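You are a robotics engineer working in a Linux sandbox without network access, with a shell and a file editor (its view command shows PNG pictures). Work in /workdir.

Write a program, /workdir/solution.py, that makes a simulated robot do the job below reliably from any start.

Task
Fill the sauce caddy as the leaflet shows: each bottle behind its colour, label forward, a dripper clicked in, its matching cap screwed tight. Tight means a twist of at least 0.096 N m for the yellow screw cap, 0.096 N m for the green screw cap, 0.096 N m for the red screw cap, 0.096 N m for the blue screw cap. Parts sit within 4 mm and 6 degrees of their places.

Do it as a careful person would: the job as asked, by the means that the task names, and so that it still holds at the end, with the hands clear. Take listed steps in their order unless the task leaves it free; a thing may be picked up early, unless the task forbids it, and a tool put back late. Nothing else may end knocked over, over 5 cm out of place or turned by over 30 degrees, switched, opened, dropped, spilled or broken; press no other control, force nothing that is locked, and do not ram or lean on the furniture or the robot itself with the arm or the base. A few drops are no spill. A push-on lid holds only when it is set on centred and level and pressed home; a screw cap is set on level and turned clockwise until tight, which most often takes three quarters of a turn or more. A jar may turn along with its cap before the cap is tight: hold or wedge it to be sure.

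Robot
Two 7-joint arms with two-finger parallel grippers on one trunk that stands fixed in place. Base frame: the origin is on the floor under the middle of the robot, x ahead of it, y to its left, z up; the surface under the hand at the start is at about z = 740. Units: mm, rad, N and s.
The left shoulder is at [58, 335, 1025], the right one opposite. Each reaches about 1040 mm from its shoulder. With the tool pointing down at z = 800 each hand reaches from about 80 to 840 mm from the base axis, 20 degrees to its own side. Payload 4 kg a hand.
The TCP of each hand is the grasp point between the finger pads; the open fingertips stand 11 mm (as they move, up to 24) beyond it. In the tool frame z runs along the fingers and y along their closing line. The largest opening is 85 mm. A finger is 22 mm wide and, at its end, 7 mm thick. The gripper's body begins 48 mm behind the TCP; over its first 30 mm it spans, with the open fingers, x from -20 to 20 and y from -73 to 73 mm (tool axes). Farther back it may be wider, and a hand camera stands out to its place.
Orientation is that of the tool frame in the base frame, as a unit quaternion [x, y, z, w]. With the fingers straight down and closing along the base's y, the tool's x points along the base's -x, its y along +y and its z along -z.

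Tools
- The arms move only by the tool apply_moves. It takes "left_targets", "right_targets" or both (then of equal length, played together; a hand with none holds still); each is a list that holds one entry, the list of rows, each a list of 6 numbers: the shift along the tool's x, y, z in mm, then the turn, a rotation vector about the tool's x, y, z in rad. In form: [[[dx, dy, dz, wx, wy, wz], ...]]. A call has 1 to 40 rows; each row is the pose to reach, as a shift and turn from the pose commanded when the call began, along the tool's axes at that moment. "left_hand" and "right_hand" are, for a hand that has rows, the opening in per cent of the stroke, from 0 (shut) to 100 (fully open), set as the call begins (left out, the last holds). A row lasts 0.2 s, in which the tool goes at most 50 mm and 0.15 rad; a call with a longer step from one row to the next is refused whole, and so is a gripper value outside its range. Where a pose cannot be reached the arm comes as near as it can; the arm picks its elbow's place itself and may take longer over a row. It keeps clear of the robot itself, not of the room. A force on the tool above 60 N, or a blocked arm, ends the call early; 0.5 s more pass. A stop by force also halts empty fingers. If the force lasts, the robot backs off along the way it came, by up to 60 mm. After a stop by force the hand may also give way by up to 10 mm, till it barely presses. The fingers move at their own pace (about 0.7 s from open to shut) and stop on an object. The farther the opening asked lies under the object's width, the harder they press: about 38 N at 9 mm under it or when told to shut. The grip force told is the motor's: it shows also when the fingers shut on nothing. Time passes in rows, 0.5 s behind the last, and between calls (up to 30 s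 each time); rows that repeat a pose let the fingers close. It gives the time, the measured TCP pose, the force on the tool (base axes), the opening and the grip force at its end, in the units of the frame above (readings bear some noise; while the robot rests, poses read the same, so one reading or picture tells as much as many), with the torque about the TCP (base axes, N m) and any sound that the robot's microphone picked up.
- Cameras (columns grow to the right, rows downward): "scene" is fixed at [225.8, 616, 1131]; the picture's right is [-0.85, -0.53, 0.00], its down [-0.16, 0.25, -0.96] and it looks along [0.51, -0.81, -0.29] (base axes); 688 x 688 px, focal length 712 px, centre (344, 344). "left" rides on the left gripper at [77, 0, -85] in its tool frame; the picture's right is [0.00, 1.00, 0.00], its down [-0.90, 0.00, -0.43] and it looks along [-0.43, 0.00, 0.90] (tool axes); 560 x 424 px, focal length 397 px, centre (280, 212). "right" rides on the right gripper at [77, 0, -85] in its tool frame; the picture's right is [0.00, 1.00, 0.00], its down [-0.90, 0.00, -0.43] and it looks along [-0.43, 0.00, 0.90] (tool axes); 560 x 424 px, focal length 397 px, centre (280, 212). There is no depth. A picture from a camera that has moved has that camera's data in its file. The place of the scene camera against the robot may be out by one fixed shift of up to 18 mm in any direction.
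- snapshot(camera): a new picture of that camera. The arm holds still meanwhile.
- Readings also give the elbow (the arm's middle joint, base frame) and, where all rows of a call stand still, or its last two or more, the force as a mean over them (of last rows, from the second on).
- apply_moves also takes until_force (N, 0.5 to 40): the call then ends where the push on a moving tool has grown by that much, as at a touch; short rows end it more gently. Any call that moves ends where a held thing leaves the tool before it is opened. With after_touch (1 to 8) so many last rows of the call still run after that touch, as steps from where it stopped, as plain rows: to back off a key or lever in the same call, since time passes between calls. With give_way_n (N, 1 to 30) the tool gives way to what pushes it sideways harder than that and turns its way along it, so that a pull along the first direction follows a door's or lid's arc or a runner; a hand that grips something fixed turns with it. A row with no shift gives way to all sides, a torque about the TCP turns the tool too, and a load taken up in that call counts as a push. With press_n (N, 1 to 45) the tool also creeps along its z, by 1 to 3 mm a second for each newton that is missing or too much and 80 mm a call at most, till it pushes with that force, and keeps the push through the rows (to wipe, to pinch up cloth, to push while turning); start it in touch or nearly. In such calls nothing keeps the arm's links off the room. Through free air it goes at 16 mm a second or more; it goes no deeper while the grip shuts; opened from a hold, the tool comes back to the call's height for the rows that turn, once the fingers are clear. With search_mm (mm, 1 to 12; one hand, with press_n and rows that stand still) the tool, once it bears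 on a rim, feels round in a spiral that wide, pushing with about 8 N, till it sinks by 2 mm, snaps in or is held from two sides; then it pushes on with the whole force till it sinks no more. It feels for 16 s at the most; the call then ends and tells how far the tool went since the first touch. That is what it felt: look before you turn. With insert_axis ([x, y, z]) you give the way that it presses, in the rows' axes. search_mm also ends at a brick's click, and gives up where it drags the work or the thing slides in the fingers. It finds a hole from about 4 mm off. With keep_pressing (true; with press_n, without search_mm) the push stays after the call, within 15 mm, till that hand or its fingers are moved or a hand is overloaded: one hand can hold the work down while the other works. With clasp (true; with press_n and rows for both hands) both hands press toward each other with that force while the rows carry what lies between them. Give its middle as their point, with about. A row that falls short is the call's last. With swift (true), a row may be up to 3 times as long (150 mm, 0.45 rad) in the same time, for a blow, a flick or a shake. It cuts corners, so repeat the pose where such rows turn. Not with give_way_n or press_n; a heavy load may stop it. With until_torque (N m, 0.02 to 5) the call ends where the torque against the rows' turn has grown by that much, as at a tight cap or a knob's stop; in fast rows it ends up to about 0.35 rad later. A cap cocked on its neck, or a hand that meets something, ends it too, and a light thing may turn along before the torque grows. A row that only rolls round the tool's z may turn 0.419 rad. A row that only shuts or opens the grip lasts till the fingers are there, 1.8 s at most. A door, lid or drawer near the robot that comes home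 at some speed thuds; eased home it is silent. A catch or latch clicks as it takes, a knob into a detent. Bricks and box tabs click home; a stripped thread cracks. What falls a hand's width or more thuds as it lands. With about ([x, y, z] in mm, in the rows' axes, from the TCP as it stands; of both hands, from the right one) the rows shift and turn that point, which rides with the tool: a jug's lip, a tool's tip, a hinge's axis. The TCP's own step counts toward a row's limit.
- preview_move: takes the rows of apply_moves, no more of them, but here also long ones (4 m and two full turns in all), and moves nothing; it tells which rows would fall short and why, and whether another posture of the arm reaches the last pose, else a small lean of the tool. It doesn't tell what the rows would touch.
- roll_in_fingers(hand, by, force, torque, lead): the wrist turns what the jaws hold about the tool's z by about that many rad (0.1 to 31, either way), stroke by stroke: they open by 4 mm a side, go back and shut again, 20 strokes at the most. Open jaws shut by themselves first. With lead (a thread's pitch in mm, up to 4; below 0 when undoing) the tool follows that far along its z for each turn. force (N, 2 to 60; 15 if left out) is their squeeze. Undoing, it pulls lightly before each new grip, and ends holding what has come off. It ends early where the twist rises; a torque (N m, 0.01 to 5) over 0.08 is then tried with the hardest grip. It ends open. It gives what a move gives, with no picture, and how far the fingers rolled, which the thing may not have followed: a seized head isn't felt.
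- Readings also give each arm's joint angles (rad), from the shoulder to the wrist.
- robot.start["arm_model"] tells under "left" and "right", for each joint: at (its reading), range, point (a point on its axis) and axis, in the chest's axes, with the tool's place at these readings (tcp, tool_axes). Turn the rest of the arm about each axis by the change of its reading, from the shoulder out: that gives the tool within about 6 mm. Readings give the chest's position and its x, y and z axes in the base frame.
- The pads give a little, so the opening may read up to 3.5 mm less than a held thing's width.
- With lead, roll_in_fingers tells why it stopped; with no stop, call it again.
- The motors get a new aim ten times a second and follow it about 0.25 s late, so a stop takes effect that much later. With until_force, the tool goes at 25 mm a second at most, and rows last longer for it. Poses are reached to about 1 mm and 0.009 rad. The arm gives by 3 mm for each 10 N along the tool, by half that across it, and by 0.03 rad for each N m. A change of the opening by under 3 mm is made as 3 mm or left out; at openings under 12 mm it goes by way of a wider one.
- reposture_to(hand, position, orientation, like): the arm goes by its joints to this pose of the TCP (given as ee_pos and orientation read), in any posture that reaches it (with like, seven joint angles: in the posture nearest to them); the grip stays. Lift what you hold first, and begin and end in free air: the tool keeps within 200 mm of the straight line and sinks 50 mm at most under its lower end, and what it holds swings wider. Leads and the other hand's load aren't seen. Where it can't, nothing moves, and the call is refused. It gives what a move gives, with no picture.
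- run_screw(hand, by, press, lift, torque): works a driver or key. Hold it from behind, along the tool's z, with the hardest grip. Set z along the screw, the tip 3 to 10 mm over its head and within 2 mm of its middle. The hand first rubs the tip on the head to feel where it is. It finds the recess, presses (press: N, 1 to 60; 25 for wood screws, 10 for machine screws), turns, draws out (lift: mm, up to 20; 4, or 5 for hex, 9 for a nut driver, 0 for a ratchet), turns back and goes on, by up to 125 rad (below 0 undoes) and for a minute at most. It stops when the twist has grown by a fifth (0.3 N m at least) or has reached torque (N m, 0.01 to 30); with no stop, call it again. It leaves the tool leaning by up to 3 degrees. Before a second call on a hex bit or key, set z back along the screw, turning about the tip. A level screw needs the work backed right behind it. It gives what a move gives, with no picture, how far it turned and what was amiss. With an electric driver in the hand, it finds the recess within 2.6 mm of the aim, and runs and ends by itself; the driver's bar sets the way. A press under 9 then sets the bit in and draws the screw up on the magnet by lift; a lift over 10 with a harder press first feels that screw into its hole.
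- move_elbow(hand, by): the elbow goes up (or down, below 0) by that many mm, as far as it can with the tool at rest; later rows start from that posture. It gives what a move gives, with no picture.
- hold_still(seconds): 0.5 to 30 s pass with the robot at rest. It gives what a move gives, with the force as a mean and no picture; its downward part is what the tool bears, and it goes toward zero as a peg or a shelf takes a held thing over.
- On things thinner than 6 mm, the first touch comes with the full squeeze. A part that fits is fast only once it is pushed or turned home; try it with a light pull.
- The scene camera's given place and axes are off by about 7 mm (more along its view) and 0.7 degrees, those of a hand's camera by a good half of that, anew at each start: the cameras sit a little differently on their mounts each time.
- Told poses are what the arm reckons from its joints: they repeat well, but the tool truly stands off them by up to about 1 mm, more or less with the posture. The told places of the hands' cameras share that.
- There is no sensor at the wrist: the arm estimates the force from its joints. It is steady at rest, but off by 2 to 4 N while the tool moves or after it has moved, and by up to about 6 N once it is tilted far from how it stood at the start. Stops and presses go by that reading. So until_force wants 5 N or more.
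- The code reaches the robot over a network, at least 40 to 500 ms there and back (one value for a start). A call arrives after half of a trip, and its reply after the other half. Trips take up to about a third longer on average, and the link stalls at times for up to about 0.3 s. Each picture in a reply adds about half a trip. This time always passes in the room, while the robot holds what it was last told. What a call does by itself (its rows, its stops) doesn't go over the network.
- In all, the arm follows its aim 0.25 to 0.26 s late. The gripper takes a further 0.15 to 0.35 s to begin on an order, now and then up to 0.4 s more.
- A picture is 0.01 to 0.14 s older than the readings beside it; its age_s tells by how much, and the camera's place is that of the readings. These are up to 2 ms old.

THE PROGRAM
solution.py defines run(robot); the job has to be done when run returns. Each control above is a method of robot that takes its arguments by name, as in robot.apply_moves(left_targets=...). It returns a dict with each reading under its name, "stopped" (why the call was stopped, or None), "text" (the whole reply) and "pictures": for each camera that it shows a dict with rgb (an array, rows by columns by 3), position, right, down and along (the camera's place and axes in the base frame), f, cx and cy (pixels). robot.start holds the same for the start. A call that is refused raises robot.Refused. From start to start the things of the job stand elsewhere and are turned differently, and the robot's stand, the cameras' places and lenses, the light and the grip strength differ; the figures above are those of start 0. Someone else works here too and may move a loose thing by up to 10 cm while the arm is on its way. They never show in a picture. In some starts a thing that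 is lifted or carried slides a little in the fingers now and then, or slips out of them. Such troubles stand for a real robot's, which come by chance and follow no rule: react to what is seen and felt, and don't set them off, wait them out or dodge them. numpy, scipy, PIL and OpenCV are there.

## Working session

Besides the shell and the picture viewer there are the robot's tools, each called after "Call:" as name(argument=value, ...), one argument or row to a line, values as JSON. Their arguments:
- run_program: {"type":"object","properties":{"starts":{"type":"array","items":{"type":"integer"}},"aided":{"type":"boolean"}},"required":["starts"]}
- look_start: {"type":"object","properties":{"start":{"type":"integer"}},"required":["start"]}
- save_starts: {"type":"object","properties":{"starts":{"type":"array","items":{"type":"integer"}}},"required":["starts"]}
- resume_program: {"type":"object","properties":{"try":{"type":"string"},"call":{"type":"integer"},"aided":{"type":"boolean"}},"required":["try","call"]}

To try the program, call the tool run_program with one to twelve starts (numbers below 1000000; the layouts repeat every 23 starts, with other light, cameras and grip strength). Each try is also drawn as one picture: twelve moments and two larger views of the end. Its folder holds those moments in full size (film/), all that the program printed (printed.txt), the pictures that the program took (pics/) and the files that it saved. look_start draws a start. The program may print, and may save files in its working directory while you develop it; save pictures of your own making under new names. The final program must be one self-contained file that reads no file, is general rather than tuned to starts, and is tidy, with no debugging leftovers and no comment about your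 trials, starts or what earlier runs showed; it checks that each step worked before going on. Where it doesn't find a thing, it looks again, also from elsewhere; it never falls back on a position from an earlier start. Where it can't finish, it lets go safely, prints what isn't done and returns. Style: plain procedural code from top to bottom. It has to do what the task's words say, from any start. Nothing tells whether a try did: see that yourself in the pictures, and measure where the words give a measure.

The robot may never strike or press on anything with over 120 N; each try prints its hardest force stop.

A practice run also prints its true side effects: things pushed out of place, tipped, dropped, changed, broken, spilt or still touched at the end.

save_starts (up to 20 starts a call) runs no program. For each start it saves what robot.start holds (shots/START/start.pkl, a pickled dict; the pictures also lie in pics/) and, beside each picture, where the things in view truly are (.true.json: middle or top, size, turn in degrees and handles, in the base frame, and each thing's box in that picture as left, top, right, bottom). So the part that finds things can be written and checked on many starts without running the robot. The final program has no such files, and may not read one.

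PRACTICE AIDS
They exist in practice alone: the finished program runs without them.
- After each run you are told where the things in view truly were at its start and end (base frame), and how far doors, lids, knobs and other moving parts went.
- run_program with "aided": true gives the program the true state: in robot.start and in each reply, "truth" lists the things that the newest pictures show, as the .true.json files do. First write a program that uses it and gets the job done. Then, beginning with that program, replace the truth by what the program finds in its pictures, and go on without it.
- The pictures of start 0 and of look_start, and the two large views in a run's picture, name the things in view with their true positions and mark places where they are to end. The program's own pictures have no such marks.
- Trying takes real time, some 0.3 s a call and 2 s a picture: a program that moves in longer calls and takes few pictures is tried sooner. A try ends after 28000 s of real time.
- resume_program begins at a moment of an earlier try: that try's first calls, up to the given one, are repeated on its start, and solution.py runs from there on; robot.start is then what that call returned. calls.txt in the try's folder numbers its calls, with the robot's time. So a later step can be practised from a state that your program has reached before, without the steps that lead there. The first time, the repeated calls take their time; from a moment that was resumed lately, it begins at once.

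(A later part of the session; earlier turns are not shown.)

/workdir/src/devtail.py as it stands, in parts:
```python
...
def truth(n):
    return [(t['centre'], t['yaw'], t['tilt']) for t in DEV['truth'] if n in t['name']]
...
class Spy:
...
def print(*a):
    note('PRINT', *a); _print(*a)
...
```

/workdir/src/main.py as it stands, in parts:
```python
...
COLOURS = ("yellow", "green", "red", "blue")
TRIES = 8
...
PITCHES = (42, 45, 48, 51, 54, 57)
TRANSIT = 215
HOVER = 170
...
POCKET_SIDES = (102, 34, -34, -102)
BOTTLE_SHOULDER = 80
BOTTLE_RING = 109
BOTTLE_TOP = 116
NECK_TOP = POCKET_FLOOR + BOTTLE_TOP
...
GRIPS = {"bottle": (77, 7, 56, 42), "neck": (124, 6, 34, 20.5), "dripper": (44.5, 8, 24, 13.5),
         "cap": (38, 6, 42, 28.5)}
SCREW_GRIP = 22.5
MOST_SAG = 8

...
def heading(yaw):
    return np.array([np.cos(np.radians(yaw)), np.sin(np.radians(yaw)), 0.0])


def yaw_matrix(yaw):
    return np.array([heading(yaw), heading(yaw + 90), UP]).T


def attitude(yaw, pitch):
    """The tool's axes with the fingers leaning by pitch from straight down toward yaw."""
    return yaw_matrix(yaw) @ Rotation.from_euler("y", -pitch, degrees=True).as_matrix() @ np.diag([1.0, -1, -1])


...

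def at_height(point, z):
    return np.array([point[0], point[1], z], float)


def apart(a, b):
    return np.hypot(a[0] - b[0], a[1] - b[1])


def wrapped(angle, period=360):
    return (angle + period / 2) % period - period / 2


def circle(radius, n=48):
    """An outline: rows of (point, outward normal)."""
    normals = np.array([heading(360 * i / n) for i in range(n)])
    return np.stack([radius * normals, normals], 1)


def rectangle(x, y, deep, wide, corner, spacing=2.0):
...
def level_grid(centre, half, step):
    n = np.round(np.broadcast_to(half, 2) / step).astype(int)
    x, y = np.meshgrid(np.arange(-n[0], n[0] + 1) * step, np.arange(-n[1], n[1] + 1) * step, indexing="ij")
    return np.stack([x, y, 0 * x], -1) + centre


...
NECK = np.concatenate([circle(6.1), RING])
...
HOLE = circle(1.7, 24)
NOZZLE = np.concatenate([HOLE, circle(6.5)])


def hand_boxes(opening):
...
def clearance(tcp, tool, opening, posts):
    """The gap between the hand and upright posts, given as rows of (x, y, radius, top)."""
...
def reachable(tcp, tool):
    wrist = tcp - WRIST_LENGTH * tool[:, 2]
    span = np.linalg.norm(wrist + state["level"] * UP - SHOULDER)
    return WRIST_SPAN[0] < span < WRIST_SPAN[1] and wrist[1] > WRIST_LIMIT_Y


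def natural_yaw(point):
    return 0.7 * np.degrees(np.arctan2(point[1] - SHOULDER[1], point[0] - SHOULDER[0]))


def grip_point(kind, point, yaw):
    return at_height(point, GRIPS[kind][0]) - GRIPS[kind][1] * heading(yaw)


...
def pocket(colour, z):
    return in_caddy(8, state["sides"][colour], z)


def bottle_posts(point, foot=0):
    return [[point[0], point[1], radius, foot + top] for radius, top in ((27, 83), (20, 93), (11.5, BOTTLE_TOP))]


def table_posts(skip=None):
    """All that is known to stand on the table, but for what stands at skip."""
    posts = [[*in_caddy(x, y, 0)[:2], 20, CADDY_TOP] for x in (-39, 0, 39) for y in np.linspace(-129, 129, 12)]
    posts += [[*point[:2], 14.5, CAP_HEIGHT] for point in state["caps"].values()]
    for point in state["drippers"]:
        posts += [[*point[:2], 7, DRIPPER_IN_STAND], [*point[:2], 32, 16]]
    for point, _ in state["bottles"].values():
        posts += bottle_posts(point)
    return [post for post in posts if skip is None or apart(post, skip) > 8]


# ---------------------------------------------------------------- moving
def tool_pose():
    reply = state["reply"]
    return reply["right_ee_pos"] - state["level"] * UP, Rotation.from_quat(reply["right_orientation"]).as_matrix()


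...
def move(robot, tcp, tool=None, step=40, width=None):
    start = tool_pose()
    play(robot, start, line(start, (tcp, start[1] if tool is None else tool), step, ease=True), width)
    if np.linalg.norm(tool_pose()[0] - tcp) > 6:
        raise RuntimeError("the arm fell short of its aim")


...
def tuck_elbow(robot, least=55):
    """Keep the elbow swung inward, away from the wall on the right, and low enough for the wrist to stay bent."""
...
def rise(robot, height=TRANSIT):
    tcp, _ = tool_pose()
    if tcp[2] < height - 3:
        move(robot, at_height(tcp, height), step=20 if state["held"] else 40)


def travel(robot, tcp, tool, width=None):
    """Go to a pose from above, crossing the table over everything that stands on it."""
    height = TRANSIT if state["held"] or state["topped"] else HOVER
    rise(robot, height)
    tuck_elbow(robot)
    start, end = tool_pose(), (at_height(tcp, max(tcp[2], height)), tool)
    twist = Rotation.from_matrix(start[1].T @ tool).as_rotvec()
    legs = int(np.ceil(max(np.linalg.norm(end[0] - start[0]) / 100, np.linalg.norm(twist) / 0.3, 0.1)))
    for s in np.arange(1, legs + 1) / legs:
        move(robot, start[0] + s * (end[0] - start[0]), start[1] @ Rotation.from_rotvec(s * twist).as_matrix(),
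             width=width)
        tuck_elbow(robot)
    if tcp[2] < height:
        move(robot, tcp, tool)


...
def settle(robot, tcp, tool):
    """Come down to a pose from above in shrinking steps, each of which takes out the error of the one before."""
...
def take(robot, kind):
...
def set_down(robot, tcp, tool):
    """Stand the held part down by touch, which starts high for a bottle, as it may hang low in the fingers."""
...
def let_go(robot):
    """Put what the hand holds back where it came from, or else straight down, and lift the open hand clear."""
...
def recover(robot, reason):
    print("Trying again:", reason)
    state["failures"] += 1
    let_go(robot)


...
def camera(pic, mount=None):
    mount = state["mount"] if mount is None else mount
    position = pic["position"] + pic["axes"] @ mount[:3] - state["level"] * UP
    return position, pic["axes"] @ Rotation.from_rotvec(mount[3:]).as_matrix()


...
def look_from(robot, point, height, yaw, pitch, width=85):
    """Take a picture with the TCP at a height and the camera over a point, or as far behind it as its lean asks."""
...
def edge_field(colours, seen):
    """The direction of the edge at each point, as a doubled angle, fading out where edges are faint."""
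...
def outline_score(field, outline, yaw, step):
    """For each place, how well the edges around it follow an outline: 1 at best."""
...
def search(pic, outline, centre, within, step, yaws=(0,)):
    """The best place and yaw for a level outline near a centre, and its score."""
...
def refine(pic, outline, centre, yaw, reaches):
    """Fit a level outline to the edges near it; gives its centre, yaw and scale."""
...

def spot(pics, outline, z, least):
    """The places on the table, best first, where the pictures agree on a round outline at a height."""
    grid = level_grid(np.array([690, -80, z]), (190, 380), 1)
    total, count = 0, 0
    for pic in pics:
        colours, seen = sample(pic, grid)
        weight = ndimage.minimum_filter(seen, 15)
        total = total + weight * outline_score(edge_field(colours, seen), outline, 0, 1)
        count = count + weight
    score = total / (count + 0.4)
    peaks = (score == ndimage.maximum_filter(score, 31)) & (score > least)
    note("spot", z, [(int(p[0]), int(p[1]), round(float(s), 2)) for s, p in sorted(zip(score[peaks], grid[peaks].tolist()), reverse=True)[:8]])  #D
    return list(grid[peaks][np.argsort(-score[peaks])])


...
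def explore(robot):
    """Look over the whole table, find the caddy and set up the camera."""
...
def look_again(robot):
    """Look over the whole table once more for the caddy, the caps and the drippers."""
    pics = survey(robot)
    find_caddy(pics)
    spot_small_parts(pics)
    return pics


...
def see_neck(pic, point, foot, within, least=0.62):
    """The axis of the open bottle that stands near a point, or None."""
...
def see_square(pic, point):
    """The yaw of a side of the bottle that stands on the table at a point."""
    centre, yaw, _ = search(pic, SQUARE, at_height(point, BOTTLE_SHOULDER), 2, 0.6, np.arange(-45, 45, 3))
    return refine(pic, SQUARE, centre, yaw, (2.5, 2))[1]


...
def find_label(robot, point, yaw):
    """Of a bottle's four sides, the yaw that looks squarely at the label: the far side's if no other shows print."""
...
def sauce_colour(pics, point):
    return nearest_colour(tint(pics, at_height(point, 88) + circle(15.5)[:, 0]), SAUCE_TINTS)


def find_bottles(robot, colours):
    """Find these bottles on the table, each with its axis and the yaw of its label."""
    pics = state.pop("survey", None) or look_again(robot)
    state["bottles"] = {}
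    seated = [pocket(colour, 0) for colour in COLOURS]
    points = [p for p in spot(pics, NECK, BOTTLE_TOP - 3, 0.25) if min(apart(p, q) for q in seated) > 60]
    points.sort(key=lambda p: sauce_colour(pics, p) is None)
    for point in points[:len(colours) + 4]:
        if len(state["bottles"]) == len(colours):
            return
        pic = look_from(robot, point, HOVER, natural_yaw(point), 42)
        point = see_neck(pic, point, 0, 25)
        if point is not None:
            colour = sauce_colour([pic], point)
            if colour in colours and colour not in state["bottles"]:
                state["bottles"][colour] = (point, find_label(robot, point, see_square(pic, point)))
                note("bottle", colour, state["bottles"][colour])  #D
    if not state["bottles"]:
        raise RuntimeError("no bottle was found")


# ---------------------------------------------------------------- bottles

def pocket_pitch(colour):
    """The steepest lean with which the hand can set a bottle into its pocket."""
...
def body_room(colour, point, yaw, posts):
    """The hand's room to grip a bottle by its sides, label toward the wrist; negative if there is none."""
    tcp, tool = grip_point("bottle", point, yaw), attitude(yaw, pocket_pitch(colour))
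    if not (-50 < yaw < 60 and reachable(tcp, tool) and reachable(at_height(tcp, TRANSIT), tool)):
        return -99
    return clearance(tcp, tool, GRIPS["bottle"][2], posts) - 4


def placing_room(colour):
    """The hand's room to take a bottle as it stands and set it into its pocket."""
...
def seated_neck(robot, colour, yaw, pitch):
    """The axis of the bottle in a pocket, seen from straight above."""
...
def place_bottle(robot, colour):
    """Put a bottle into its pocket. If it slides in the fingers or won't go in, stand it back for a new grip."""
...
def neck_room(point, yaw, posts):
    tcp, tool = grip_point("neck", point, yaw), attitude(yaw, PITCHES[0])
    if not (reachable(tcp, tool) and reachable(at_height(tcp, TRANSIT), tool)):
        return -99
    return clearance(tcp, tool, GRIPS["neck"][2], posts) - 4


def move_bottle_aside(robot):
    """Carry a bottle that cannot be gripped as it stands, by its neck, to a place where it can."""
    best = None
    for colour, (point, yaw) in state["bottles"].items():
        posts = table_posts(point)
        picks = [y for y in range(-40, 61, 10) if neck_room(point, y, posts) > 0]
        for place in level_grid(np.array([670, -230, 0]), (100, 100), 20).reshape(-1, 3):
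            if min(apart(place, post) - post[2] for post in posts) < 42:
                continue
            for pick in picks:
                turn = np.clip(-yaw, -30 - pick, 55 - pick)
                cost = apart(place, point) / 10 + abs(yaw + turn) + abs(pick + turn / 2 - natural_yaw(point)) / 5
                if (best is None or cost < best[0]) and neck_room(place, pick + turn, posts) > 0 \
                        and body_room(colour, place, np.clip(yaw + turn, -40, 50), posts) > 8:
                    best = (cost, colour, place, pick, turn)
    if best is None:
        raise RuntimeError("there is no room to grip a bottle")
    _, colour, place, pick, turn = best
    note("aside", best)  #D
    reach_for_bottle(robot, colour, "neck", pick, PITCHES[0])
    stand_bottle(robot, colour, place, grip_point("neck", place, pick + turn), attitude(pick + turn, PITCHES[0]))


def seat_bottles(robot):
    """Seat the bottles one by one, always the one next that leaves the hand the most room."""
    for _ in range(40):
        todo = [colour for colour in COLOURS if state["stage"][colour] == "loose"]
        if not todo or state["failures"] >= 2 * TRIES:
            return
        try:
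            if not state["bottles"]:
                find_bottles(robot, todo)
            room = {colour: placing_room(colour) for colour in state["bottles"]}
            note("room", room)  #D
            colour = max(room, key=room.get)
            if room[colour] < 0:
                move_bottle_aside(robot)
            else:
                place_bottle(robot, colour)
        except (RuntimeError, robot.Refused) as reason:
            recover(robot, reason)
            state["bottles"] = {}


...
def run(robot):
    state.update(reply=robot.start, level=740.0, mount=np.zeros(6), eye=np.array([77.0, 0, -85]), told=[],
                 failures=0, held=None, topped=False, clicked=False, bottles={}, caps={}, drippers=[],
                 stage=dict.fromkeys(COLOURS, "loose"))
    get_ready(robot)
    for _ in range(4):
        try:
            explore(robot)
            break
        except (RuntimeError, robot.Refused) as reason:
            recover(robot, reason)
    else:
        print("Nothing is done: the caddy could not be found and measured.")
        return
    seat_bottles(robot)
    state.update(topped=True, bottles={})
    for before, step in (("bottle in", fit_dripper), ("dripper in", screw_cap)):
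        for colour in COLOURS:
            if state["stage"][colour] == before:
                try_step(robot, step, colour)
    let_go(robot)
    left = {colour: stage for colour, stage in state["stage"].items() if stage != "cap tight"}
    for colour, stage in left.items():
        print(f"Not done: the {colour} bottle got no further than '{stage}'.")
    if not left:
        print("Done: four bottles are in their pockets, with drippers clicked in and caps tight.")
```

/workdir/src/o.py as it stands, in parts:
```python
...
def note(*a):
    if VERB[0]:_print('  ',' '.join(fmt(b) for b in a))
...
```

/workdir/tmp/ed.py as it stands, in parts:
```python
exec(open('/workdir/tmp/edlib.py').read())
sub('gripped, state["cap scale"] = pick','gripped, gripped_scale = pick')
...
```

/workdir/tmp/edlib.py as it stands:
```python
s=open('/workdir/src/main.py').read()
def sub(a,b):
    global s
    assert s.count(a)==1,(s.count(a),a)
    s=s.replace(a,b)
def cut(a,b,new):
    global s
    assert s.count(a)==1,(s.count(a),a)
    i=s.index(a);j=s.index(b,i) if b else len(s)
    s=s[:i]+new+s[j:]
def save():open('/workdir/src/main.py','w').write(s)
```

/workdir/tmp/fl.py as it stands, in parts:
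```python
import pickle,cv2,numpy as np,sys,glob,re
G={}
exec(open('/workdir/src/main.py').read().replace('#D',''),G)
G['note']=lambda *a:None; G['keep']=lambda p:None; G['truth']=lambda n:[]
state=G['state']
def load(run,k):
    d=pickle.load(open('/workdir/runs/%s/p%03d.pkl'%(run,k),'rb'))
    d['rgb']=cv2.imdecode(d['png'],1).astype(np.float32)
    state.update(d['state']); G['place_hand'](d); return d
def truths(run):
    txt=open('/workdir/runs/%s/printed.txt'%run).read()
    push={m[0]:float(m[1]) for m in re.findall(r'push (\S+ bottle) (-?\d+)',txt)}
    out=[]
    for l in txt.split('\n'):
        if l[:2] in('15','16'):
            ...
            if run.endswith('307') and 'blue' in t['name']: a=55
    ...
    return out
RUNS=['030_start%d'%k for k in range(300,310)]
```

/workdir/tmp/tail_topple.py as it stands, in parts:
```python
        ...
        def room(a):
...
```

```bash
cd /workdir; python - <<'EOF'
exec(open('/workdir/tmp/edlib.py').read())
sub('''NOZZLE = np.concatenate([HOLE, circle(6.5)])
''','''NOZZLE = np.concatenate([HOLE, circle(6.5)])
LYING = np.concatenate([rectangle(0, 0, 80, 38, 2), rectangle(63, 0, 20, 18, 1, 1)])
''')
sub('''def spot(pics, outline, z, least):
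    """The places on the table, best first, where the pictures agree on a round outline at a height."""''','''def spot(pics, outline, z, least, yaws=(0,)):
    """The places on the table, best first, where the pictures agree on an outline at a height."""''')
sub('''        weight = ndimage.minimum_filter(seen, 15)
        total = total + weight * outline_score(edge_field(colours, seen), outline, 0, 1)
        count = count + weight
    score = total / (count + 0.4)
''','''        field, weight = edge_field(colours, seen), ndimage.minimum_filter(seen, 15)
        total = total + weight * np.array([outline_score(field, outline, yaw, 1) for yaw in yaws])
        count = count + weight
    score = total.max(0) / (count + 0.4)
''')
save()
EOF
cat > tmp/f3.py <<'EOF'
exec(open('/workdir/tmp/fl.py').read())
import time
globals().update({k:v for k,v in G.items() if k[0]!='_'})
last=[]
G['note']=lambda *a:last.append(a)
src=open('/workdir/src/main.py').read()
for r in RUNS:
    pics=[load(r,k) for k in range(9,15)]
    T=truths(r);t=time.time()
    P=spot(pics,LYING,28,0.25,range(0,360,10))
    posts=table_posts()
    sc={(a,b):s for a,b,s in last[-1][2]}
    line=''
    for p in P:
        if min(apart(p,post)-post[2] for post in posts)<10: continue
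        m=min(T,key=lambda t:apart(t[2],p));s=sc.get((int(p[0]),int(p[1])),0)
        line+=('[HIT %.2f d%.0f] '%(s,apart(m[2],p)) if apart(m[2],p)<12 else '(%.2f %d %d d%.0f) '%(s,p[0],p[1],apart(m[2],p)))
    print(r[-3:],line,'%.1fs'%(time.time()-t))
# close looks at things that are not fallen bottles
out=[]
for r in sorted(glob.glob('runs/025*')):
    for k in range(6,60):
        pic=load(r[5:],k)
        if state['held'] or pic['tcp'][2]<160: continue
        eye=camera(pic)[0]
        c,y,s=search(pic,LYING,at_height(eye,30),40,1,np.arange(0,360,6))
        out.append((round(float(s),2),r[-3:],k,c[:2].round()))
print(sorted(out,key=lambda o:-o[0])[:8],len(out))
EOF
python tmp/f3.py
```

```text
300 [HIT 0.53 d2] [HIT 0.48 d2] (0.34 776 -189 d36)  5.1s
301 [HIT 0.44 d1] [HIT 0.37 d4] (0.27 814 -363 d36) (0.00 699 -136 d40)  5.2s
302 [HIT 0.47 d3] [HIT 0.45 d3] (0.32 678 -373 d36) (0.29 783 193 d415) (0.00 675 -232 d35)  5.3s
303 [HIT 0.44 d5] [HIT 0.44 d2] (0.30 751 190 d465)  5.4s
304 [HIT 0.45 d2] [HIT 0.44 d1] (0.30 781 -221 d30) (0.30 842 -244 d35)  5.3s
305 [HIT 0.44 d4] [HIT 0.39 d5] (0.27 736 -300 d34) (0.27 798 -269 d37)  5.3s
306 [HIT 0.41 d3] [HIT 0.39 d6] (0.00 579 -136 d39) (0.00 820 -320 d35) (0.00 648 -160 d34)  5.3s
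307 [HIT 0.46 d2] [HIT 0.39 d3] (0.00 618 -196 d34)  5.4s
308 [HIT 0.51 d3] [HIT 0.50 d3] (0.32 791 -254 d36) (0.31 729 -229 d31)  5.5s
309 [HIT 0.49 d2] [HIT 0.40 d7] (0.29 784 -150 d36) (0.29 725 -184 d32)  5.4s
[(0.51, '107', 6, array([649.,  38.])), (0.47, '122', 10, array([484., -63.])), (0.47, '122', 17, array([757.,  32.])), (0.46, '104', 24, array([725.,  11.])), (0.46, '107', 17, array([750.,  62.])), (0.46, '107', 28, array([746.,   7.])), (0.45, '107', 35, array([737., -70.])), (0.45, '110', 24, array([757.,  47.]))] 170
```

```bash
cd /workdir; python - <<'EOF'
exec(open('/workdir/tmp/edlib.py').read())
sub('''BOTTLE_SHOULDER = 80
''','''BOTTLE_MIDDLE = 43
BOTTLE_SHOULDER = 80
''')
sub('''SCREW_GRIP = 22.5
''','''LYING_GRIP = 29
SCREW_GRIP = 22.5
''')
sub('''def natural_yaw(point):''','''def hand_room(tcp, tool, opening, posts):
    """The hand's room at a pose that it comes to from above; negative if there is none."""
    if not (reachable(tcp, tool) and reachable(at_height(tcp, TRANSIT), tool)):
        return -99
    return clearance(tcp, tool, opening, posts) - 4


def free_radius(point, posts):
    return min(apart(point, post) - post[2] for post in posts)


def natural_yaw(point):''')
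sub('''        posts += bottle_posts(point)
    return''','''        posts += bottle_posts(point)
    for point, yaw in state["fallen"]:
        posts += [[*(point + along * heading(yaw))[:2], 24, 42] for along in (-24, 0, 24, 54)]
    return''')
sub('''    rise(robot, height)
    tuck_elbow(robot)
    start, end''','''    rise(robot, height)
    if camera_hangs(tool) != camera_hangs(tool_pose()[1]):
        move(robot, at_height(tool_pose()[0], TRANSIT), attitude(0, 45) @ yaw_matrix(90))
    tuck_elbow(robot)
    start, end''')
sub('''def at_height(point, z):''','''def camera_hangs(tool):
    """Whether the hand is rolled over, with its camera underneath."""
    return tool[2, 0] < -0.2


def at_height(point, z):''')
cut('def find_bottles(robot, colours):','# ---------------------------------------------------------------- bottles','''def find_fallen(robot, pics, count):
    """Find up to so many bottles that lie on the table, each with its body's middle and the yaw of its neck."""
    for point in spot(pics, LYING, 28, 0.28, range(0, 360, 10)):
        if len(state["fallen"]) < count and free_radius(point, table_posts()) > 10:
            pic = look_from(robot, point, HOVER, natural_yaw(point), 30)
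            centre, yaw, score = search(pic, LYING, at_height(point, 30), 40, 1, range(0, 360, 3))
            note("fallen?", point, centre, yaw, score, truth("bottle"))  #D
            if score > 0.55:
                state["fallen"].append(refine(pic, LYING, centre, yaw, (2, 1.5))[:2])


'''+s[s.index('def find_bottles(robot, colours):'):s.index('# ---------------------------------------------------------------- bottles')])
sub('''    pics = state.pop("survey", None) or look_again(robot)
    state["bottles"] = {}
''','''    pics = state.pop("survey", None) or look_again(robot)
    state["bottles"], state["fallen"] = {}, []
''')
sub('''    if not state["bottles"]:
        raise RuntimeError("no bottle was found")
''','''    if len(state["bottles"]) < len(colours):
        find_fallen(robot, pics, len(colours) - len(state["bottles"]))
    if not state["bottles"] and not state["fallen"]:
        raise RuntimeError("no bottle was found")
''')
sub('''    tcp, tool = grip_point("bottle", point, yaw), attitude(yaw, pocket_pitch(colour))
    if not (-50 < yaw < 60 and reachable(tcp, tool) and reachable(at_height(tcp, TRANSIT), tool)):
        return -99
    return clearance(tcp, tool, GRIPS["bottle"][2], posts) - 4
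''','''    tcp, tool = grip_point("bottle", point, yaw), attitude(yaw, pocket_pitch(colour))
    return hand_room(tcp, tool, GRIPS["bottle"][2], posts) if -50 < yaw < 60 else -99
''')
sub('''    tcp, tool = grip_point("neck", point, yaw), attitude(yaw, PITCHES[0])
    if not (reachable(tcp, tool) and reachable(at_height(tcp, TRANSIT), tool)):
        return -99
    return clearance(tcp, tool, GRIPS["neck"][2], posts) - 4
''','''    return hand_room(grip_point("neck", point, yaw), attitude(yaw, PITCHES[0]), GRIPS["neck"][2], posts)
''')
sub('''            if min(apart(place, post) - post[2] for post in posts) < 42:''','''            if free_radius(place, posts) < 42:''')
sub('''def seat_bottles(robot):''','''def lying_grip(point, neck, posts):
    """A grip across a fallen bottle, if possible one from its neck's end that lets the hand stand it up."""
    ends = [yaw for yaw in (wrapped(neck + 180), wrapped(neck)) if abs(yaw) < 100]
    for yaw, pitch in [(wrapped(neck + 180), 45)] + [(yaw, pitch) for pitch in (0, 15, 30, 45) for yaw in ends]:
        for along in (8, 18, -2):
            tcp = at_height(point + along * heading(neck), LYING_GRIP)
            if yaw in ends and hand_room(tcp, attitude(yaw, pitch), 52, posts) > -2:
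                return tcp, yaw, pitch
    raise RuntimeError("there is no room to grip the fallen bottle")


def raise_bottle(robot):
    """Stand a fallen bottle up by rolling the hand over, or first lay it with its neck toward the robot."""
    point, neck = state["fallen"].pop(state["failures"] % len(state["fallen"]))
    posts = table_posts()
    tcp, yaw, pitch = lying_grip(point, neck, posts)
    note("lying grip", point, neck, tcp, yaw, pitch)  #D
    places = level_grid(np.array([660, -250, LYING_GRIP]), 60, 10).reshape(-1, 3)
    place = max(places, key=lambda p: min(free_radius(p - [20, 0, 0], posts), 100) - apart(p, (660, -250)) / 50)
    travel(robot, at_height(tcp, HOVER), attitude(yaw, pitch), 52)
    settle(robot, tcp, attitude(yaw, pitch))
    take(robot, "bottle")
    if pitch == 45 and abs(wrapped(neck - yaw)) > 90:
        travel(robot, at_height(place, TRANSIT), attitude(0, 45))
        set_down(robot, at_height(place, BOTTLE_MIDDLE + apart(tcp, point)), attitude(180, -45))
    else:
        ends = [end for end in range(-100, 101, 10) if hand_room(place, attitude(end, pitch), 52, []) > 0]
        end = min(ends, key=lambda end: abs(wrapped(neck + end - yaw - 160)))
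        note("turn", place, end)  #D
        travel(robot, at_height(place, TRANSIT), attitude((yaw + end) / 2, pitch))
        set_down(robot, place, attitude(end, pitch))


def seat_bottles(robot):''')
sub('''            colour = max(room, key=room.get)
''','''            colour = max(room, key=room.get, default=None)
''')
sub('''            if room[colour] < 0:
                move_bottle_aside''','''            if colour is None:
                raise_bottle(robot)
            elif room[colour] < 0:
                move_bottle_aside''')
sub('''bottles={}, caps={}, drippers=[],
                 stage''','''bottles={}, fallen=[], caps={}, drippers=[],
                 stage''')
sub('''state.update(topped=True, bottles={})''','''state.update(topped=True, bottles={})''')
save()
EOF
grep -n "def find_bottles" -A 24 src/main.py; grep -n "def seat_bottles" -A 24 src/main.py
```

```text
776:def find_bottles(robot, colours):
777-    """Find these bottles on the table, each with its axis and the yaw of its label."""
778-    pics = state.pop("survey", None) or look_again(robot)
779-    state["bottles"], state["fallen"] = {}, []
780-    seated = [pocket(colour, 0) for colour in COLOURS]
781-    points = [p for p in spot(pics, NECK, BOTTLE_TOP - 3, 0.25) if min(apart(p, q) for q in seated) > 60]
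782-    points.sort(key=lambda p: sauce_colour(pics, p) is None)
783-    for point in points[:len(colours) + 4]:
784-        if len(state["bottles"]) == len(colours):
785-            return
786-        pic = look_from(robot, point, HOVER, natural_yaw(point), 42)
787-        point = see_neck(pic, point, 0, 25)
788-        if point is not None:
789-            colour = sauce_colour([pic], point)
790-            if colour in colours and colour not in state["bottles"]:
791-                state["bottles"][colour] = (point, find_label(robot, point, see_square(pic, point)))
792-                note("bottle", colour, state["bottles"][colour])  #D
793-    if len(state["bottles"]) < len(colours):
794-        find_fallen(robot, pics, len(colours) - len(state["bottles"]))
795-    if not state["bottles"] and not state["fallen"]:
796-        raise RuntimeError("no bottle was found")
797-
798-
799-# ---------------------------------------------------------------- bottles
800-
981:def seat_bottles(robot):
982-    """Seat the bottles one by one, always the one next that leaves the hand the most room."""
983-    for _ in range(40):
984-        todo = [colour for colour in COLOURS if state["stage"][colour] == "loose"]
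985-        if not todo or state["failures"] >= 2 * TRIES:
986-            return
987-        try:
988-            if not state["bottles"]:
989-                find_bottles(robot, todo)
990-            room = {colour: placing_room(colour) for colour in state["bottles"]}
991-            note("room", room)  #D
992-            colour = max(room, key=room.get, default=None)
993-            if colour is None:
994-                raise_bottle(robot)
995-            elif room[colour] < 0:
996-                move_bottle_aside(robot)
997-            else:
998-                place_bottle(robot, colour)
999-        except (RuntimeError, robot.Refused) as reason:
1000-            recover(robot, reason)
1001-            state["bottles"] = {}
1002-
1003-
1004-# ---------------------------------------------------------------- drippers and caps
1005-
```

```bash
cd /workdir; sed -i 's/for along in (8, 18, -2):/for along in (8, 18, 0):/' src/main.py; cat > tmp/tail_seat.py <<'EOF'

def run(robot):
    robot = Spy(robot)
    state.update(reply=robot.start, level=740.0, mount=np.zeros(6), eye=np.array([77.0, 0, -85]), told=[],
                 failures=0, held=None, topped=False, clicked=False, bottles={}, caps={}, drippers=[], fallen=[],
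                 stage=dict.fromkeys(COLOURS, "loose"))
    explore(robot)
    seat_bottles(robot)
    print(state["stage"])
EOF
cat src/main.py src/devtail.py tmp/tail_seat.py > solution.py; python -m py_compile solution.py
```

```text
(no output)
```

Call:
resume_program(
  try="030_start301",
  call=71,
  aided=true,
)

```text
start 301: the program ran to its end; ended at 1505 s after 836 calls; force stops 0; side effects: none; picture: runs/031_start301/film.png
truly, at the start (base frame, mm): sauce caddy middle [782.0, 1.0, 758.0], turned -93.0 degrees; yellow-label bottle middle [736.0, -321.0, 798.0], turned -120.0 degrees; green-label bottle middle [571.0, -146.0, 798.0], turned -106.0 degrees; red-label bottle middle [697.0, -201.0, 798.0], turned -54.0 degrees; blue-label bottle middle [608.0, -220.0, 798.0], turned -103.0 degrees; white dripper middle [649.0, 151.0, 760.0], turned 12.0 degrees; yellow screw cap middle [582.0, 43.0, 757.0], turned -21.0 degrees; white dripper middle [659.0, 104.0, 760.0], turned 12.0 degrees; green screw cap middle [659.0, -85.0, 757.0], turned -22.0 degrees; white dripper middle [669.0, 57.0, 760.0], turned 12.0 degrees; red screw cap middle [583.0, 152.0, 757.0], turned 28.0 degrees; white dripper middle [679.0, 10.0, 760.0], turned 12.0 degrees; blue screw cap middle [555.0, -26.0, 757.0], turned 14.0 degrees; dripper stand middle [664.0, 80.0, 748.0], turned -78.0 degrees
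truly, at the end (base frame, mm): sauce caddy middle [782.0, 1.0, 758.0], turned -93.0 degrees; yellow-label bottle middle [797.0, 102.0, 808.0], turned -94.0 degrees; green-label bottle middle [793.0, 34.0, 808.0], turned -93.0 degrees; red-label bottle middle [788.0, -34.0, 808.0], turned -93.0 degrees; blue-label bottle middle [784.0, -102.0, 808.0], turned -93.0 degrees; white dripper middle [649.0, 151.0, 760.0], turned 12.0 degrees; yellow screw cap middle [582.0, 43.0, 757.0], turned -21.0 degrees; white dripper middle [659.0, 104.0, 760.0], turned 12.0 degrees; green screw cap middle [659.0, -85.0, 757.0], turned -22.0 degrees; white dripper middle [669.0, 57.0, 760.0], turned 12.0 degrees; red screw cap middle [583.0, 152.0, 757.0], turned 28.0 degrees; white dripper middle [679.0, 10.0, 760.0], turned 12.0 degrees; blue screw cap middle [555.0, -26.0, 757.0], turned 14.0 degrees; dripper stand middle [664.0, 80.0, 748.0], turned -78.0 degrees; sauce caddy leaflet middle [990.0, -148.0, 873.0], turned -91.0 degrees
Trying again: the neck slipped out of the fingers
Trying again: the bottle slipped out of the fingers
{'yellow': 'bottle in', 'green': 'bottle in', 'red': 'bottle in', 'blue': 'bottle in'}
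```

```bash
cd /workdir; grep -E "fallen|lying|turn|PRINT|aside|bottle (y|g|r|b)|ELBOW|EXTRA|into" runs/031_start301/notes.txt | cut -c1-170
```

```text
33/10 bottle green ([ 570.72 -145.73  109.  ] -16.472)
39/12 bottle blue ([ 608.53 -220.14  109.  ] -13.545)
59/17 fallen? [ 666 -156   28] [ 665. -156.   30.] 126 0.658 (((796.000 -355.000 761.000) -120.000 90) ((571.000 -146.000 798.000) -106.000 0) ((656.000 -144.000 761.000)
63/18 fallen? [ 786 -349   28] [ 780. -346.   30.] 330 0.675 (((796.000 -355.000 761.000) -120.000 90) ((571.000 -146.000 798.000) -106.000 0) ((656.000 -144.000 761.000)
90/24 into bottle True [ 0.03 -0.18 -0.19] [785.8   34.9   86.91] (-1.600 -0.800 0.000)
119/31 into bottle True [ 0.05  0.   -0.49] [ 777.2  -100.8    86.81] (-3.500 -1.700 0.400)
163/43 fallen? [ 666 -156   28] [ 665. -156.   30.] 126 0.661 (((796.000 -355.000 761.000) -120.000 90) ((793.000 34.000 808.000) -93.000 0) ((656.000 -144.000 761.000) 1
167/44 fallen? [ 786 -349   28] [ 780. -346.   30.] 330 0.689 (((796.000 -355.000 761.000) -120.000 90) ((793.000 34.000 808.000) -93.000 0) ((656.000 -144.000 761.000) 1
167/44 lying grip [ 664.67 -156.34   30.  ] 125.602 [ 660.02 -149.84   29.  ] -54.398 45
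192/44 into bottle True [ 0.3  -0.4  -1.19] [ 660.3  -250.4    49.81] (-0.700 0.400 2.400)
230/54 bottle red ([ 669.45 -250.6   109.  ] -90.324)
252/59 fallen? [ 786 -350   28] [ 780. -346.   30.] 330 0.682 (((796.000 -355.000 761.000) -120.000 90) ((793.000 34.000 808.000) -93.000 0) ((669.000 -251.000 798.000) 1
252/59 aside (6.128 red [ 670 -190    0] -40 90.324)
263/61 PRINT Trying again: the neck slipped out of the fingers
303/72 fallen? [ 709 -196   28] [ 705. -192.   30.] 33 0.685 (((796.000 -355.000 761.000) -120.000 90) ((793.000 34.000 808.000) -93.000 0) ((718.000 -185.000 761.000) 12
306/73 fallen? [ 786 -349   28] [ 780. -346.   30.] 330 0.676 (((796.000 -355.000 761.000) -120.000 90) ((793.000 34.000 808.000) -93.000 0) ((718.000 -185.000 761.000) 1
306/73 lying grip [ 779.83 -345.61   30.  ] 329.954 [ 786.76 -349.61   29.  ] -30.046 15
312/73 turn [ 610 -290   29] -100
323/73 into bottle True [ 0.5  -0.3   0.71] [ 610.5  -290.3    29.71] (-0.800 -1.600 0.800)
362/83 fallen? [ 709 -197   28] [ 705. -192.   30.] 33 0.685 (((609.000 -301.000 761.000) 170.000 90) ((793.000 34.000 808.000) -93.000 0) ((718.000 -185.000 761.000) 125
365/84 fallen? [ 612 -287   28] [ 612. -282.   30.] 261 0.657 (((609.000 -301.000 761.000) 170.000 90) ((793.000 34.000 808.000) -93.000 0) ((718.000 -185.000 761.000) 12
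365/84 lying grip [ 612.74 -282.12   30.  ] 259.745 [ 611.31 -289.99   29.  ] 79.745 0
374/84 turn [ 610 -290   29] -20
385/84 into bottle True [ 0.7  -0.4   0.41] [ 610.7  -290.4    29.41] (-2.500 -0.800 2.100)
426/95 fallen? [ 709 -197   28] [ 705. -192.   30.] 33 0.681 (((600.000 -287.000 761.000) 70.000 90) ((793.000 34.000 808.000) -93.000 0) ((718.000 -185.000 761.000) 125.
429/96 fallen? [ 615 -292   28] [ 614. -292.   30.] 159 0.632 (((600.000 -287.000 761.000) 70.000 90) ((793.000 34.000 808.000) -93.000 0) ((718.000 -185.000 761.000) 125
429/96 lying grip [ 614.4  -291.69   30.  ] 159.834 [ 606.89 -288.93   29.  ] -20.166 45
436/96 PRINT Trying again: the bottle slipped out of the fingers
475/108 fallen? [ 638 -308   28] [ 638. -307.   30.] 162 0.609 (((624.000 -302.000 761.000) 73.000 90) ((793.000 34.000 808.000) -93.000 0) ((718.000 -185.000 761.000) 12
478/109 fallen? [ 709 -197   28] [ 705. -192.   30.] 33 0.689 (((624.000 -302.000 761.000) 73.000 90) ((793.000 34.000 808.000) -93.000 0) ((718.000 -185.000 761.000) 125
478/109 lying grip [ 638.   -306.33   30.  ] 163.246 [ 630.34 -304.02   29.  ] -16.754 45
499/109 into bottle True [ 0.6  -0.8  -0.69] [ 610.6  -290.8    50.31] (-0.700 0.100 -1.200)
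531/117 bottle yellow ([ 619.71 -290.91  109.  ] -0.072)
545/121 fallen? [ 710 -197   28] [ 705. -192.   30.] 33 0.674 (((620.000 -291.000 798.000) -90.000 0) ((793.000 34.000 808.000) -93.000 0) ((718.000 -185.000 761.000) 125
577/127 into bottle True [-0.14 -0.17  1.71] [788.5  102.8   88.01] (-2.700 -0.900 0.700)
618/139 fallen? [ 710 -197   28] [ 705. -192.   30.] 33 0.678 (((797.000 102.000 808.000) -94.000 0) ((793.000 34.000 808.000) -93.000 0) ((718.000 -185.000 761.000) 125.
618/139 lying grip [ 705.11 -192.38   30.  ] 34.146 [ 711.73 -187.89   29.  ] 34.146 0
625/139 turn [ 660 -250   29] 100
634/139 into bottle True [-0.2   0.   -0.39] [ 659.8  -250.     28.61] (1.100 -1.000 -1.300)
676/150 fallen? [ 662 -259   28] [ 661. -258.   30.] 99 0.701 (((797.000 102.000 808.000) -94.000 0) ((793.000 34.000 808.000) -93.000 0) ((659.000 -244.000 761.000) -170
676/150 lying grip [ 661.17 -258.02   30.  ] 99.749 [ 659.82 -250.14   29.  ] -80.251 45
704/150 into bottle True [ 0.2   0.2  -0.89] [ 660.2  -249.8    50.11] (-1.400 -2.400 0.300)
742/160 bottle red ([ 669.73 -249.9   109.  ] -179.864)
742/160 aside (91.245 red [ 670 -190    0] -40 95.000)
763/162 into neck True [-0.06  0.71 -0.09] [ 666.5  -194.2   123.91] (-1.600 -1.500 2.400)
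776/165 aside (0.642 red [ 670 -190    0] -30 84.425)
796/167 into neck True [0.19 0.08 2.51] [ 666.7  -194.8   126.51] (-0.900 0.900 0.900)
831/175 into bottle True [-0.31 -0.15 -0.11] [781.   -33.    87.01] (-2.100 -3.300 0.400)
836/176 PRINT yellow:bottle in green:bottle in red:bottle in blue:bottle in
```

View /workdir/runs/031_start301/film.png

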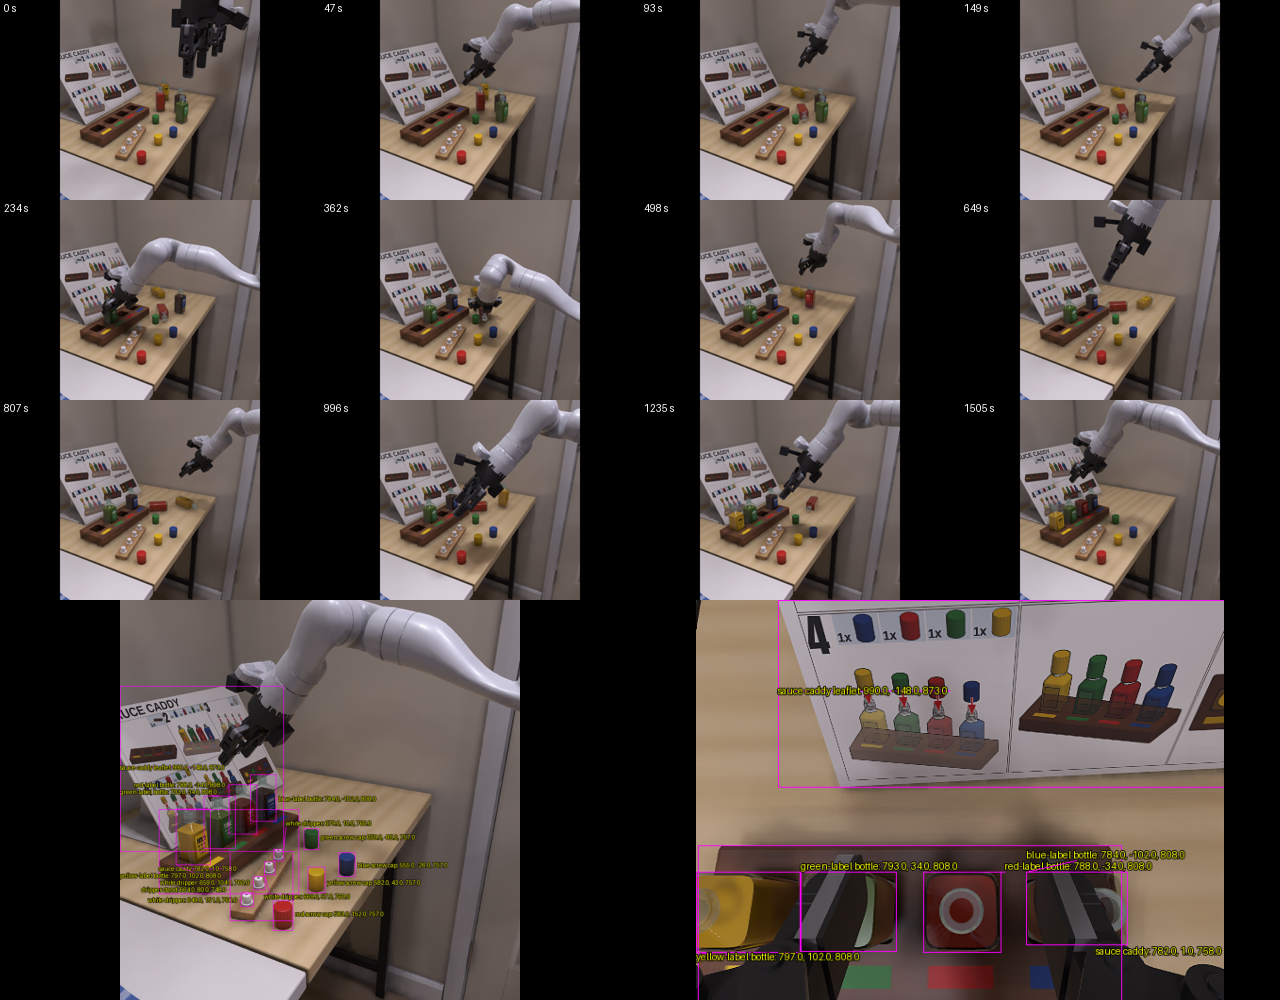

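```bash
cd /workdir; python - <<'EOF'
exec(open('/workdir/tmp/edlib.py').read())
cut('def find_fallen(robot, pics, count):','# ---------------------------------------------------------------- bottles','''def see_fallen(robot, point):
    """The middle of the body and the yaw of the neck of a bottle that lies near a point, or None."""
    pic = look_from(robot, point, HOVER, natural_yaw(point), 30)
    centre, yaw, score = search(pic, LYING, at_height(point, 30), 40, 1, range(0, 360, 3))
    note("fallen?", point, centre, yaw, score)  #D
    return refine(pic, LYING, centre, yaw, (2, 1.5))[:2] if score > 0.53 else None


def loose_colours():
    return [colour for colour in COLOURS if state["stage"][colour] == "loose"]


def find_standing(robot, pics):
    """Find the bottles that stand on the table, each with its axis and the yaw of its label."""
    colours, seated = loose_colours(), [pocket(colour, 0) for colour in COLOURS]
    points = [p for p in spot(pics, NECK, BOTTLE_TOP - 3, 0.25) if min(apart(p, q) for q in seated) > 60]
    points.sort(key=lambda p: sauce_colour(pics, p) is None)
    for point in points[:len(colours) + 4]:
        if len(state["bottles"]) == len(colours):
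            return
        pic = look_from(robot, point, HOVER, natural_yaw(point), 42)
        point = see_neck(pic, point, 0, 25)
        if point is not None:
            colour = sauce_colour([pic], point)
            if colour in colours and colour not in state["bottles"]:
                state["bottles"][colour] = (point, find_label(robot, point, see_square(pic, point)))
                note("bottle", colour, state["bottles"][colour])  #D


def find_dropped(robot, pics):
    """Look for the bottles that do not stand on the table: in their own pockets, or lying on their sides."""
    necks = spot(pics, NECK, NECK_TOP - 3, 0.25)
    for colour in loose_colours():
        if colour not in state["bottles"] and any(apart(neck, pocket(colour, 0)) < 5 for neck in necks):
            seated_neck(robot, colour, state["caddy"][1], pocket_pitch(colour))
            state["stage"][colour] = "bottle in"
    for point in spot(pics, LYING, 28, 0.28, range(0, 360, 10)):
        missing = len(loose_colours()) - len(state["bottles"]) - len(state["fallen"])
        seen = missing and free_radius(point, table_posts()) > 10 and see_fallen(robot, point)
        if seen:
            state["fallen"].append(seen)


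def find_bottles(robot):
    pics = state.pop("survey", None) or look_again(robot)
    find_standing(robot, pics)
    if len(state["bottles"]) < len(loose_colours()):
        find_dropped(robot, pics)
    if loose_colours() and not state["bottles"] and not state["fallen"]:
        raise RuntimeError("no bottle was found")


''')
cut('def raise_bottle(robot):','# ---------------------------------------------------------------- drippers and caps','''def raise_bottle(robot):
    """Stand a fallen bottle up by rolling the hand over, or first lay it with its neck toward the robot."""
    seen = see_fallen(robot, state["fallen"].pop(state["failures"] % len(state["fallen"]))[0])
    if seen is None:
        raise RuntimeError("the fallen bottle is not where it was")
    (point, neck), posts = seen, table_posts()
    tcp, yaw, pitch = lying_grip(point, neck, posts)
    note("lying grip", point, neck, tcp, yaw, pitch)  #D
    middle = np.array([660, -250, LYING_GRIP])
    place = max(level_grid(middle, 60, 10).reshape(-1, 3),
                key=lambda p: min(free_radius(p - [20, 0, 0], posts), 100) - apart(p, middle) / 50)
    travel(robot, at_height(tcp, HOVER), attitude(yaw, pitch), 52)
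    settle(robot, tcp, attitude(yaw, pitch))
    take(robot, "bottle")
    if pitch == 45 and abs(wrapped(neck - yaw)) > 90:
        travel(robot, at_height(place, TRANSIT), attitude(0, 45))
        set_down(robot, at_height(place, BOTTLE_MIDDLE + apart(tcp, point)), attitude(180, -45))
        state["fallen"] = []
    else:
        ends = [end for end in range(-100, 101, 10) if hand_room(place, attitude(end, pitch), 52, []) > 0]
        end = min(ends, key=lambda end: abs(wrapped(neck + end - yaw - 160)))
        note("turn", place, end)  #D
        travel(robot, at_height(place, TRANSIT), attitude((yaw + end) / 2, pitch))
        set_down(robot, place, attitude(end, pitch))
        state["fallen"].append((place, neck + end - yaw))


def seat_bottles(robot):
    """Seat the bottles one by one, always the one next that leaves the hand the most room, and fallen ones last."""
    for _ in range(60):
        if not loose_colours() or state["failures"] >= 2 * TRIES:
            return
        try:
            room = {colour: placing_room(colour) for colour in state["bottles"]}
            note("room", room)  #D
            if room and max(room.values()) >= 0:
                place_bottle(robot, max(room, key=room.get))
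            elif room:
                move_bottle_aside(robot)
            elif state["fallen"]:
                raise_bottle(robot)
            else:
                find_bottles(robot)
        except (RuntimeError, robot.Refused) as reason:
            recover(robot, reason)
            state["bottles"], state["fallen"] = {}, []


''')
save()
EOF
cat > tmp/f4.py <<'EOF'
exec(open('/workdir/tmp/fl.py').read())
globals().update({k:v for k,v in G.items() if k[0]!='_'})
import os
last=[]
G['note']=lambda *a:last.append(a)
def surveys(run):
    n=len(glob.glob('runs/%s/p*.pkl'%run)); hs=[]
    for k in range(n):
        d=pickle.load(open('runs/%s/p%03d.pkl'%(run,k),'rb')); hs.append(d['tcp'][2]>240)
    k=9
    while k+6<=n:
        if all(hs[k:k+6]): yield k; k+=6
        else: k+=1
for r in ['031_start301']+RUNS:
    for k in surveys(r):
        pics=[load(r,j) for j in range(k,k+6)]
        necks=spot(pics,NECK,NECK_TOP-3,0.25); sc={(a,b):s for a,b,s in last[-1][2]}
        out=[]
        for c in COLOURS:
            p=min(necks,key=lambda p:apart(p,pocket(c,0)))
            out.append('%s %.0f %s'%(state['stage'][c][:3],apart(p,pocket(c,0)),sc.get((int(p[0]),int(p[1])),'-')))
        print(r[-3:],k,' | '.join(out))
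EOF
python tmp/f4.py
```

```text
301 33 loo 69 0.6 | bot 1 0.6 | loo 67 0.6 | bot 1 0.48
301 45 loo 69 0.61 | bot 1 0.61 | loo 67 0.61 | bot 1 0.48
301 62 loo 69 0.62 | bot 1 0.62 | loo 67 0.62 | bot 0 0.52
301 74 loo 67 0.61 | bot 1 0.61 | loo 67 0.54 | bot 1 0.54
301 85 loo 68 0.61 | bot 0 0.61 | loo 68 0.53 | bot 0 0.53
301 97 loo 67 0.54 | bot 1 0.54 | loo 68 0.54 | bot 0 0.54
301 110 loo 68 0.52 | bot 1 0.52 | loo 68 0.56 | bot 1 0.56
301 129 bot 0 0.56 | bot 1 0.66 | loo 67 0.66 | bot 0 0.55
301 140 bot 1 0.56 | bot 1 0.6 | loo 68 0.56 | bot 0 0.56
301 151 bot 1 0.56 | bot 0 0.65 | loo 68 0.53 | bot 1 0.53
300 9 loo 212 0.45 | loo 230 0.45 | loo 187 0.36 | loo 135 0.36
301 9 loo 218 0.46 | loo 213 0.31 | loo 210 0.31 | loo 211 0.26
302 9 loo 167 0.35 | loo 184 0.35 | loo 195 0.26 | loo 132 0.26
303 9 loo 161 0.39 | loo 196 0.39 | loo 206 0.34 | loo 184 0.34
304 9 loo 210 0.47 | loo 220 0.33 | loo 204 0.45 | loo 202 0.65
305 9 loo 172 0.26 | loo 175 0.26 | loo 172 0.25 | loo 167 0.25
306 9 loo 152 0.34 | loo 189 0.34 | loo 234 0.3 | loo 197 0.3
307 9 loo 254 0.26 | loo 224 0.26 | loo 178 0.31 | loo 128 0.31
308 9 loo 225 0.44 | loo 212 0.33 | loo 195 0.3 | loo 182 0.44
309 9 loo 218 0.4 | loo 209 0.26 | loo 184 0.26 | loo 182 0.26
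```

```bash
cd /workdir; cat > tmp/tail_220.py <<'EOF'

def get_ready(robot):
    state["aim"] = tool_pose()
    let_go(robot)
EOF
cat src/main.py src/devtail.py tmp/tail_220.py > solution.py; python -m py_compile solution.py
```

```text
(no output)
```

Call:
resume_program(
  try="029_start220",
  call=103,
)

```text
start 220: the program ran to its end; ended at 1580 s after 916 calls; force stops 0; side effects: none; picture: runs/032_start220/film.png
truly, at the start (base frame, mm): sauce caddy middle [775.0, 9.0, 758.0], turned -80.0 degrees; yellow-label bottle middle [773.0, -293.0, 798.0], turned -90.0 degrees; green-label bottle middle [642.0, -143.0, 798.0], turned -78.0 degrees; red-label bottle middle [741.0, -187.0, 798.0], turned -99.0 degrees; blue-label bottle middle [673.0, -317.0, 798.0], turned -82.0 degrees; white dripper middle [644.0, 128.0, 760.0], turned -5.0 degrees; yellow screw cap middle [560.0, 63.0, 757.0], turned -5.0 degrees; white dripper middle [640.0, 80.0, 760.0], turned -5.0 degrees; green screw cap middle [638.0, -78.0, 757.0], turned -6.0 degrees; white dripper middle [636.0, 32.0, 760.0], turned -5.0 degrees; red screw cap middle [547.0, 117.0, 757.0], turned 6.0 degrees; white dripper middle [632.0, -16.0, 760.0], turned -5.0 degrees; blue screw cap middle [582.0, -102.0, 757.0], turned 26.0 degrees; dripper stand middle [638.0, 56.0, 748.0], turned -95.0 degrees
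truly, at the end (base frame, mm): sauce caddy middle [775.0, 9.0, 758.0], turned -80.0 degrees; yellow-label bottle middle [765.0, 111.0, 808.0], turned -82.0 degrees; green-label bottle middle [777.0, 44.0, 808.0], turned -82.0 degrees; red-label bottle middle [789.0, -23.0, 808.0], turned -82.0 degrees; blue-label bottle middle [801.0, -90.0, 808.0], turned -82.0 degrees; white dripper middle [765.0, 111.0, 870.0], turned -3.0 degrees; yellow screw cap middle [765.0, 111.0, 869.0], turned -3.0 degrees; white dripper middle [777.0, 44.0, 870.0], turned 2.0 degrees; green screw cap middle [777.0, 44.0, 869.0], turned 41.0 degrees; white dripper middle [801.0, -90.0, 870.0], turned -3.0 degrees; red screw cap middle [789.0, -23.0, 869.0], turned 37.0 degrees; white dripper middle [789.0, -23.0, 870.0], turned 3.0 degrees; blue screw cap middle [801.0, -90.0, 869.0], turned 73.0 degrees; sauce caddy leaflet middle [1018.0, -22.0, 873.0], turned -91.0 degrees; dripper stand middle [638.0, 56.0, 748.0], turned -95.0 degrees
Done: four bottles are in their pockets, with drippers clicked in and caps tight.
calls 916 pics 98 clock 1579.5 real 1054
```

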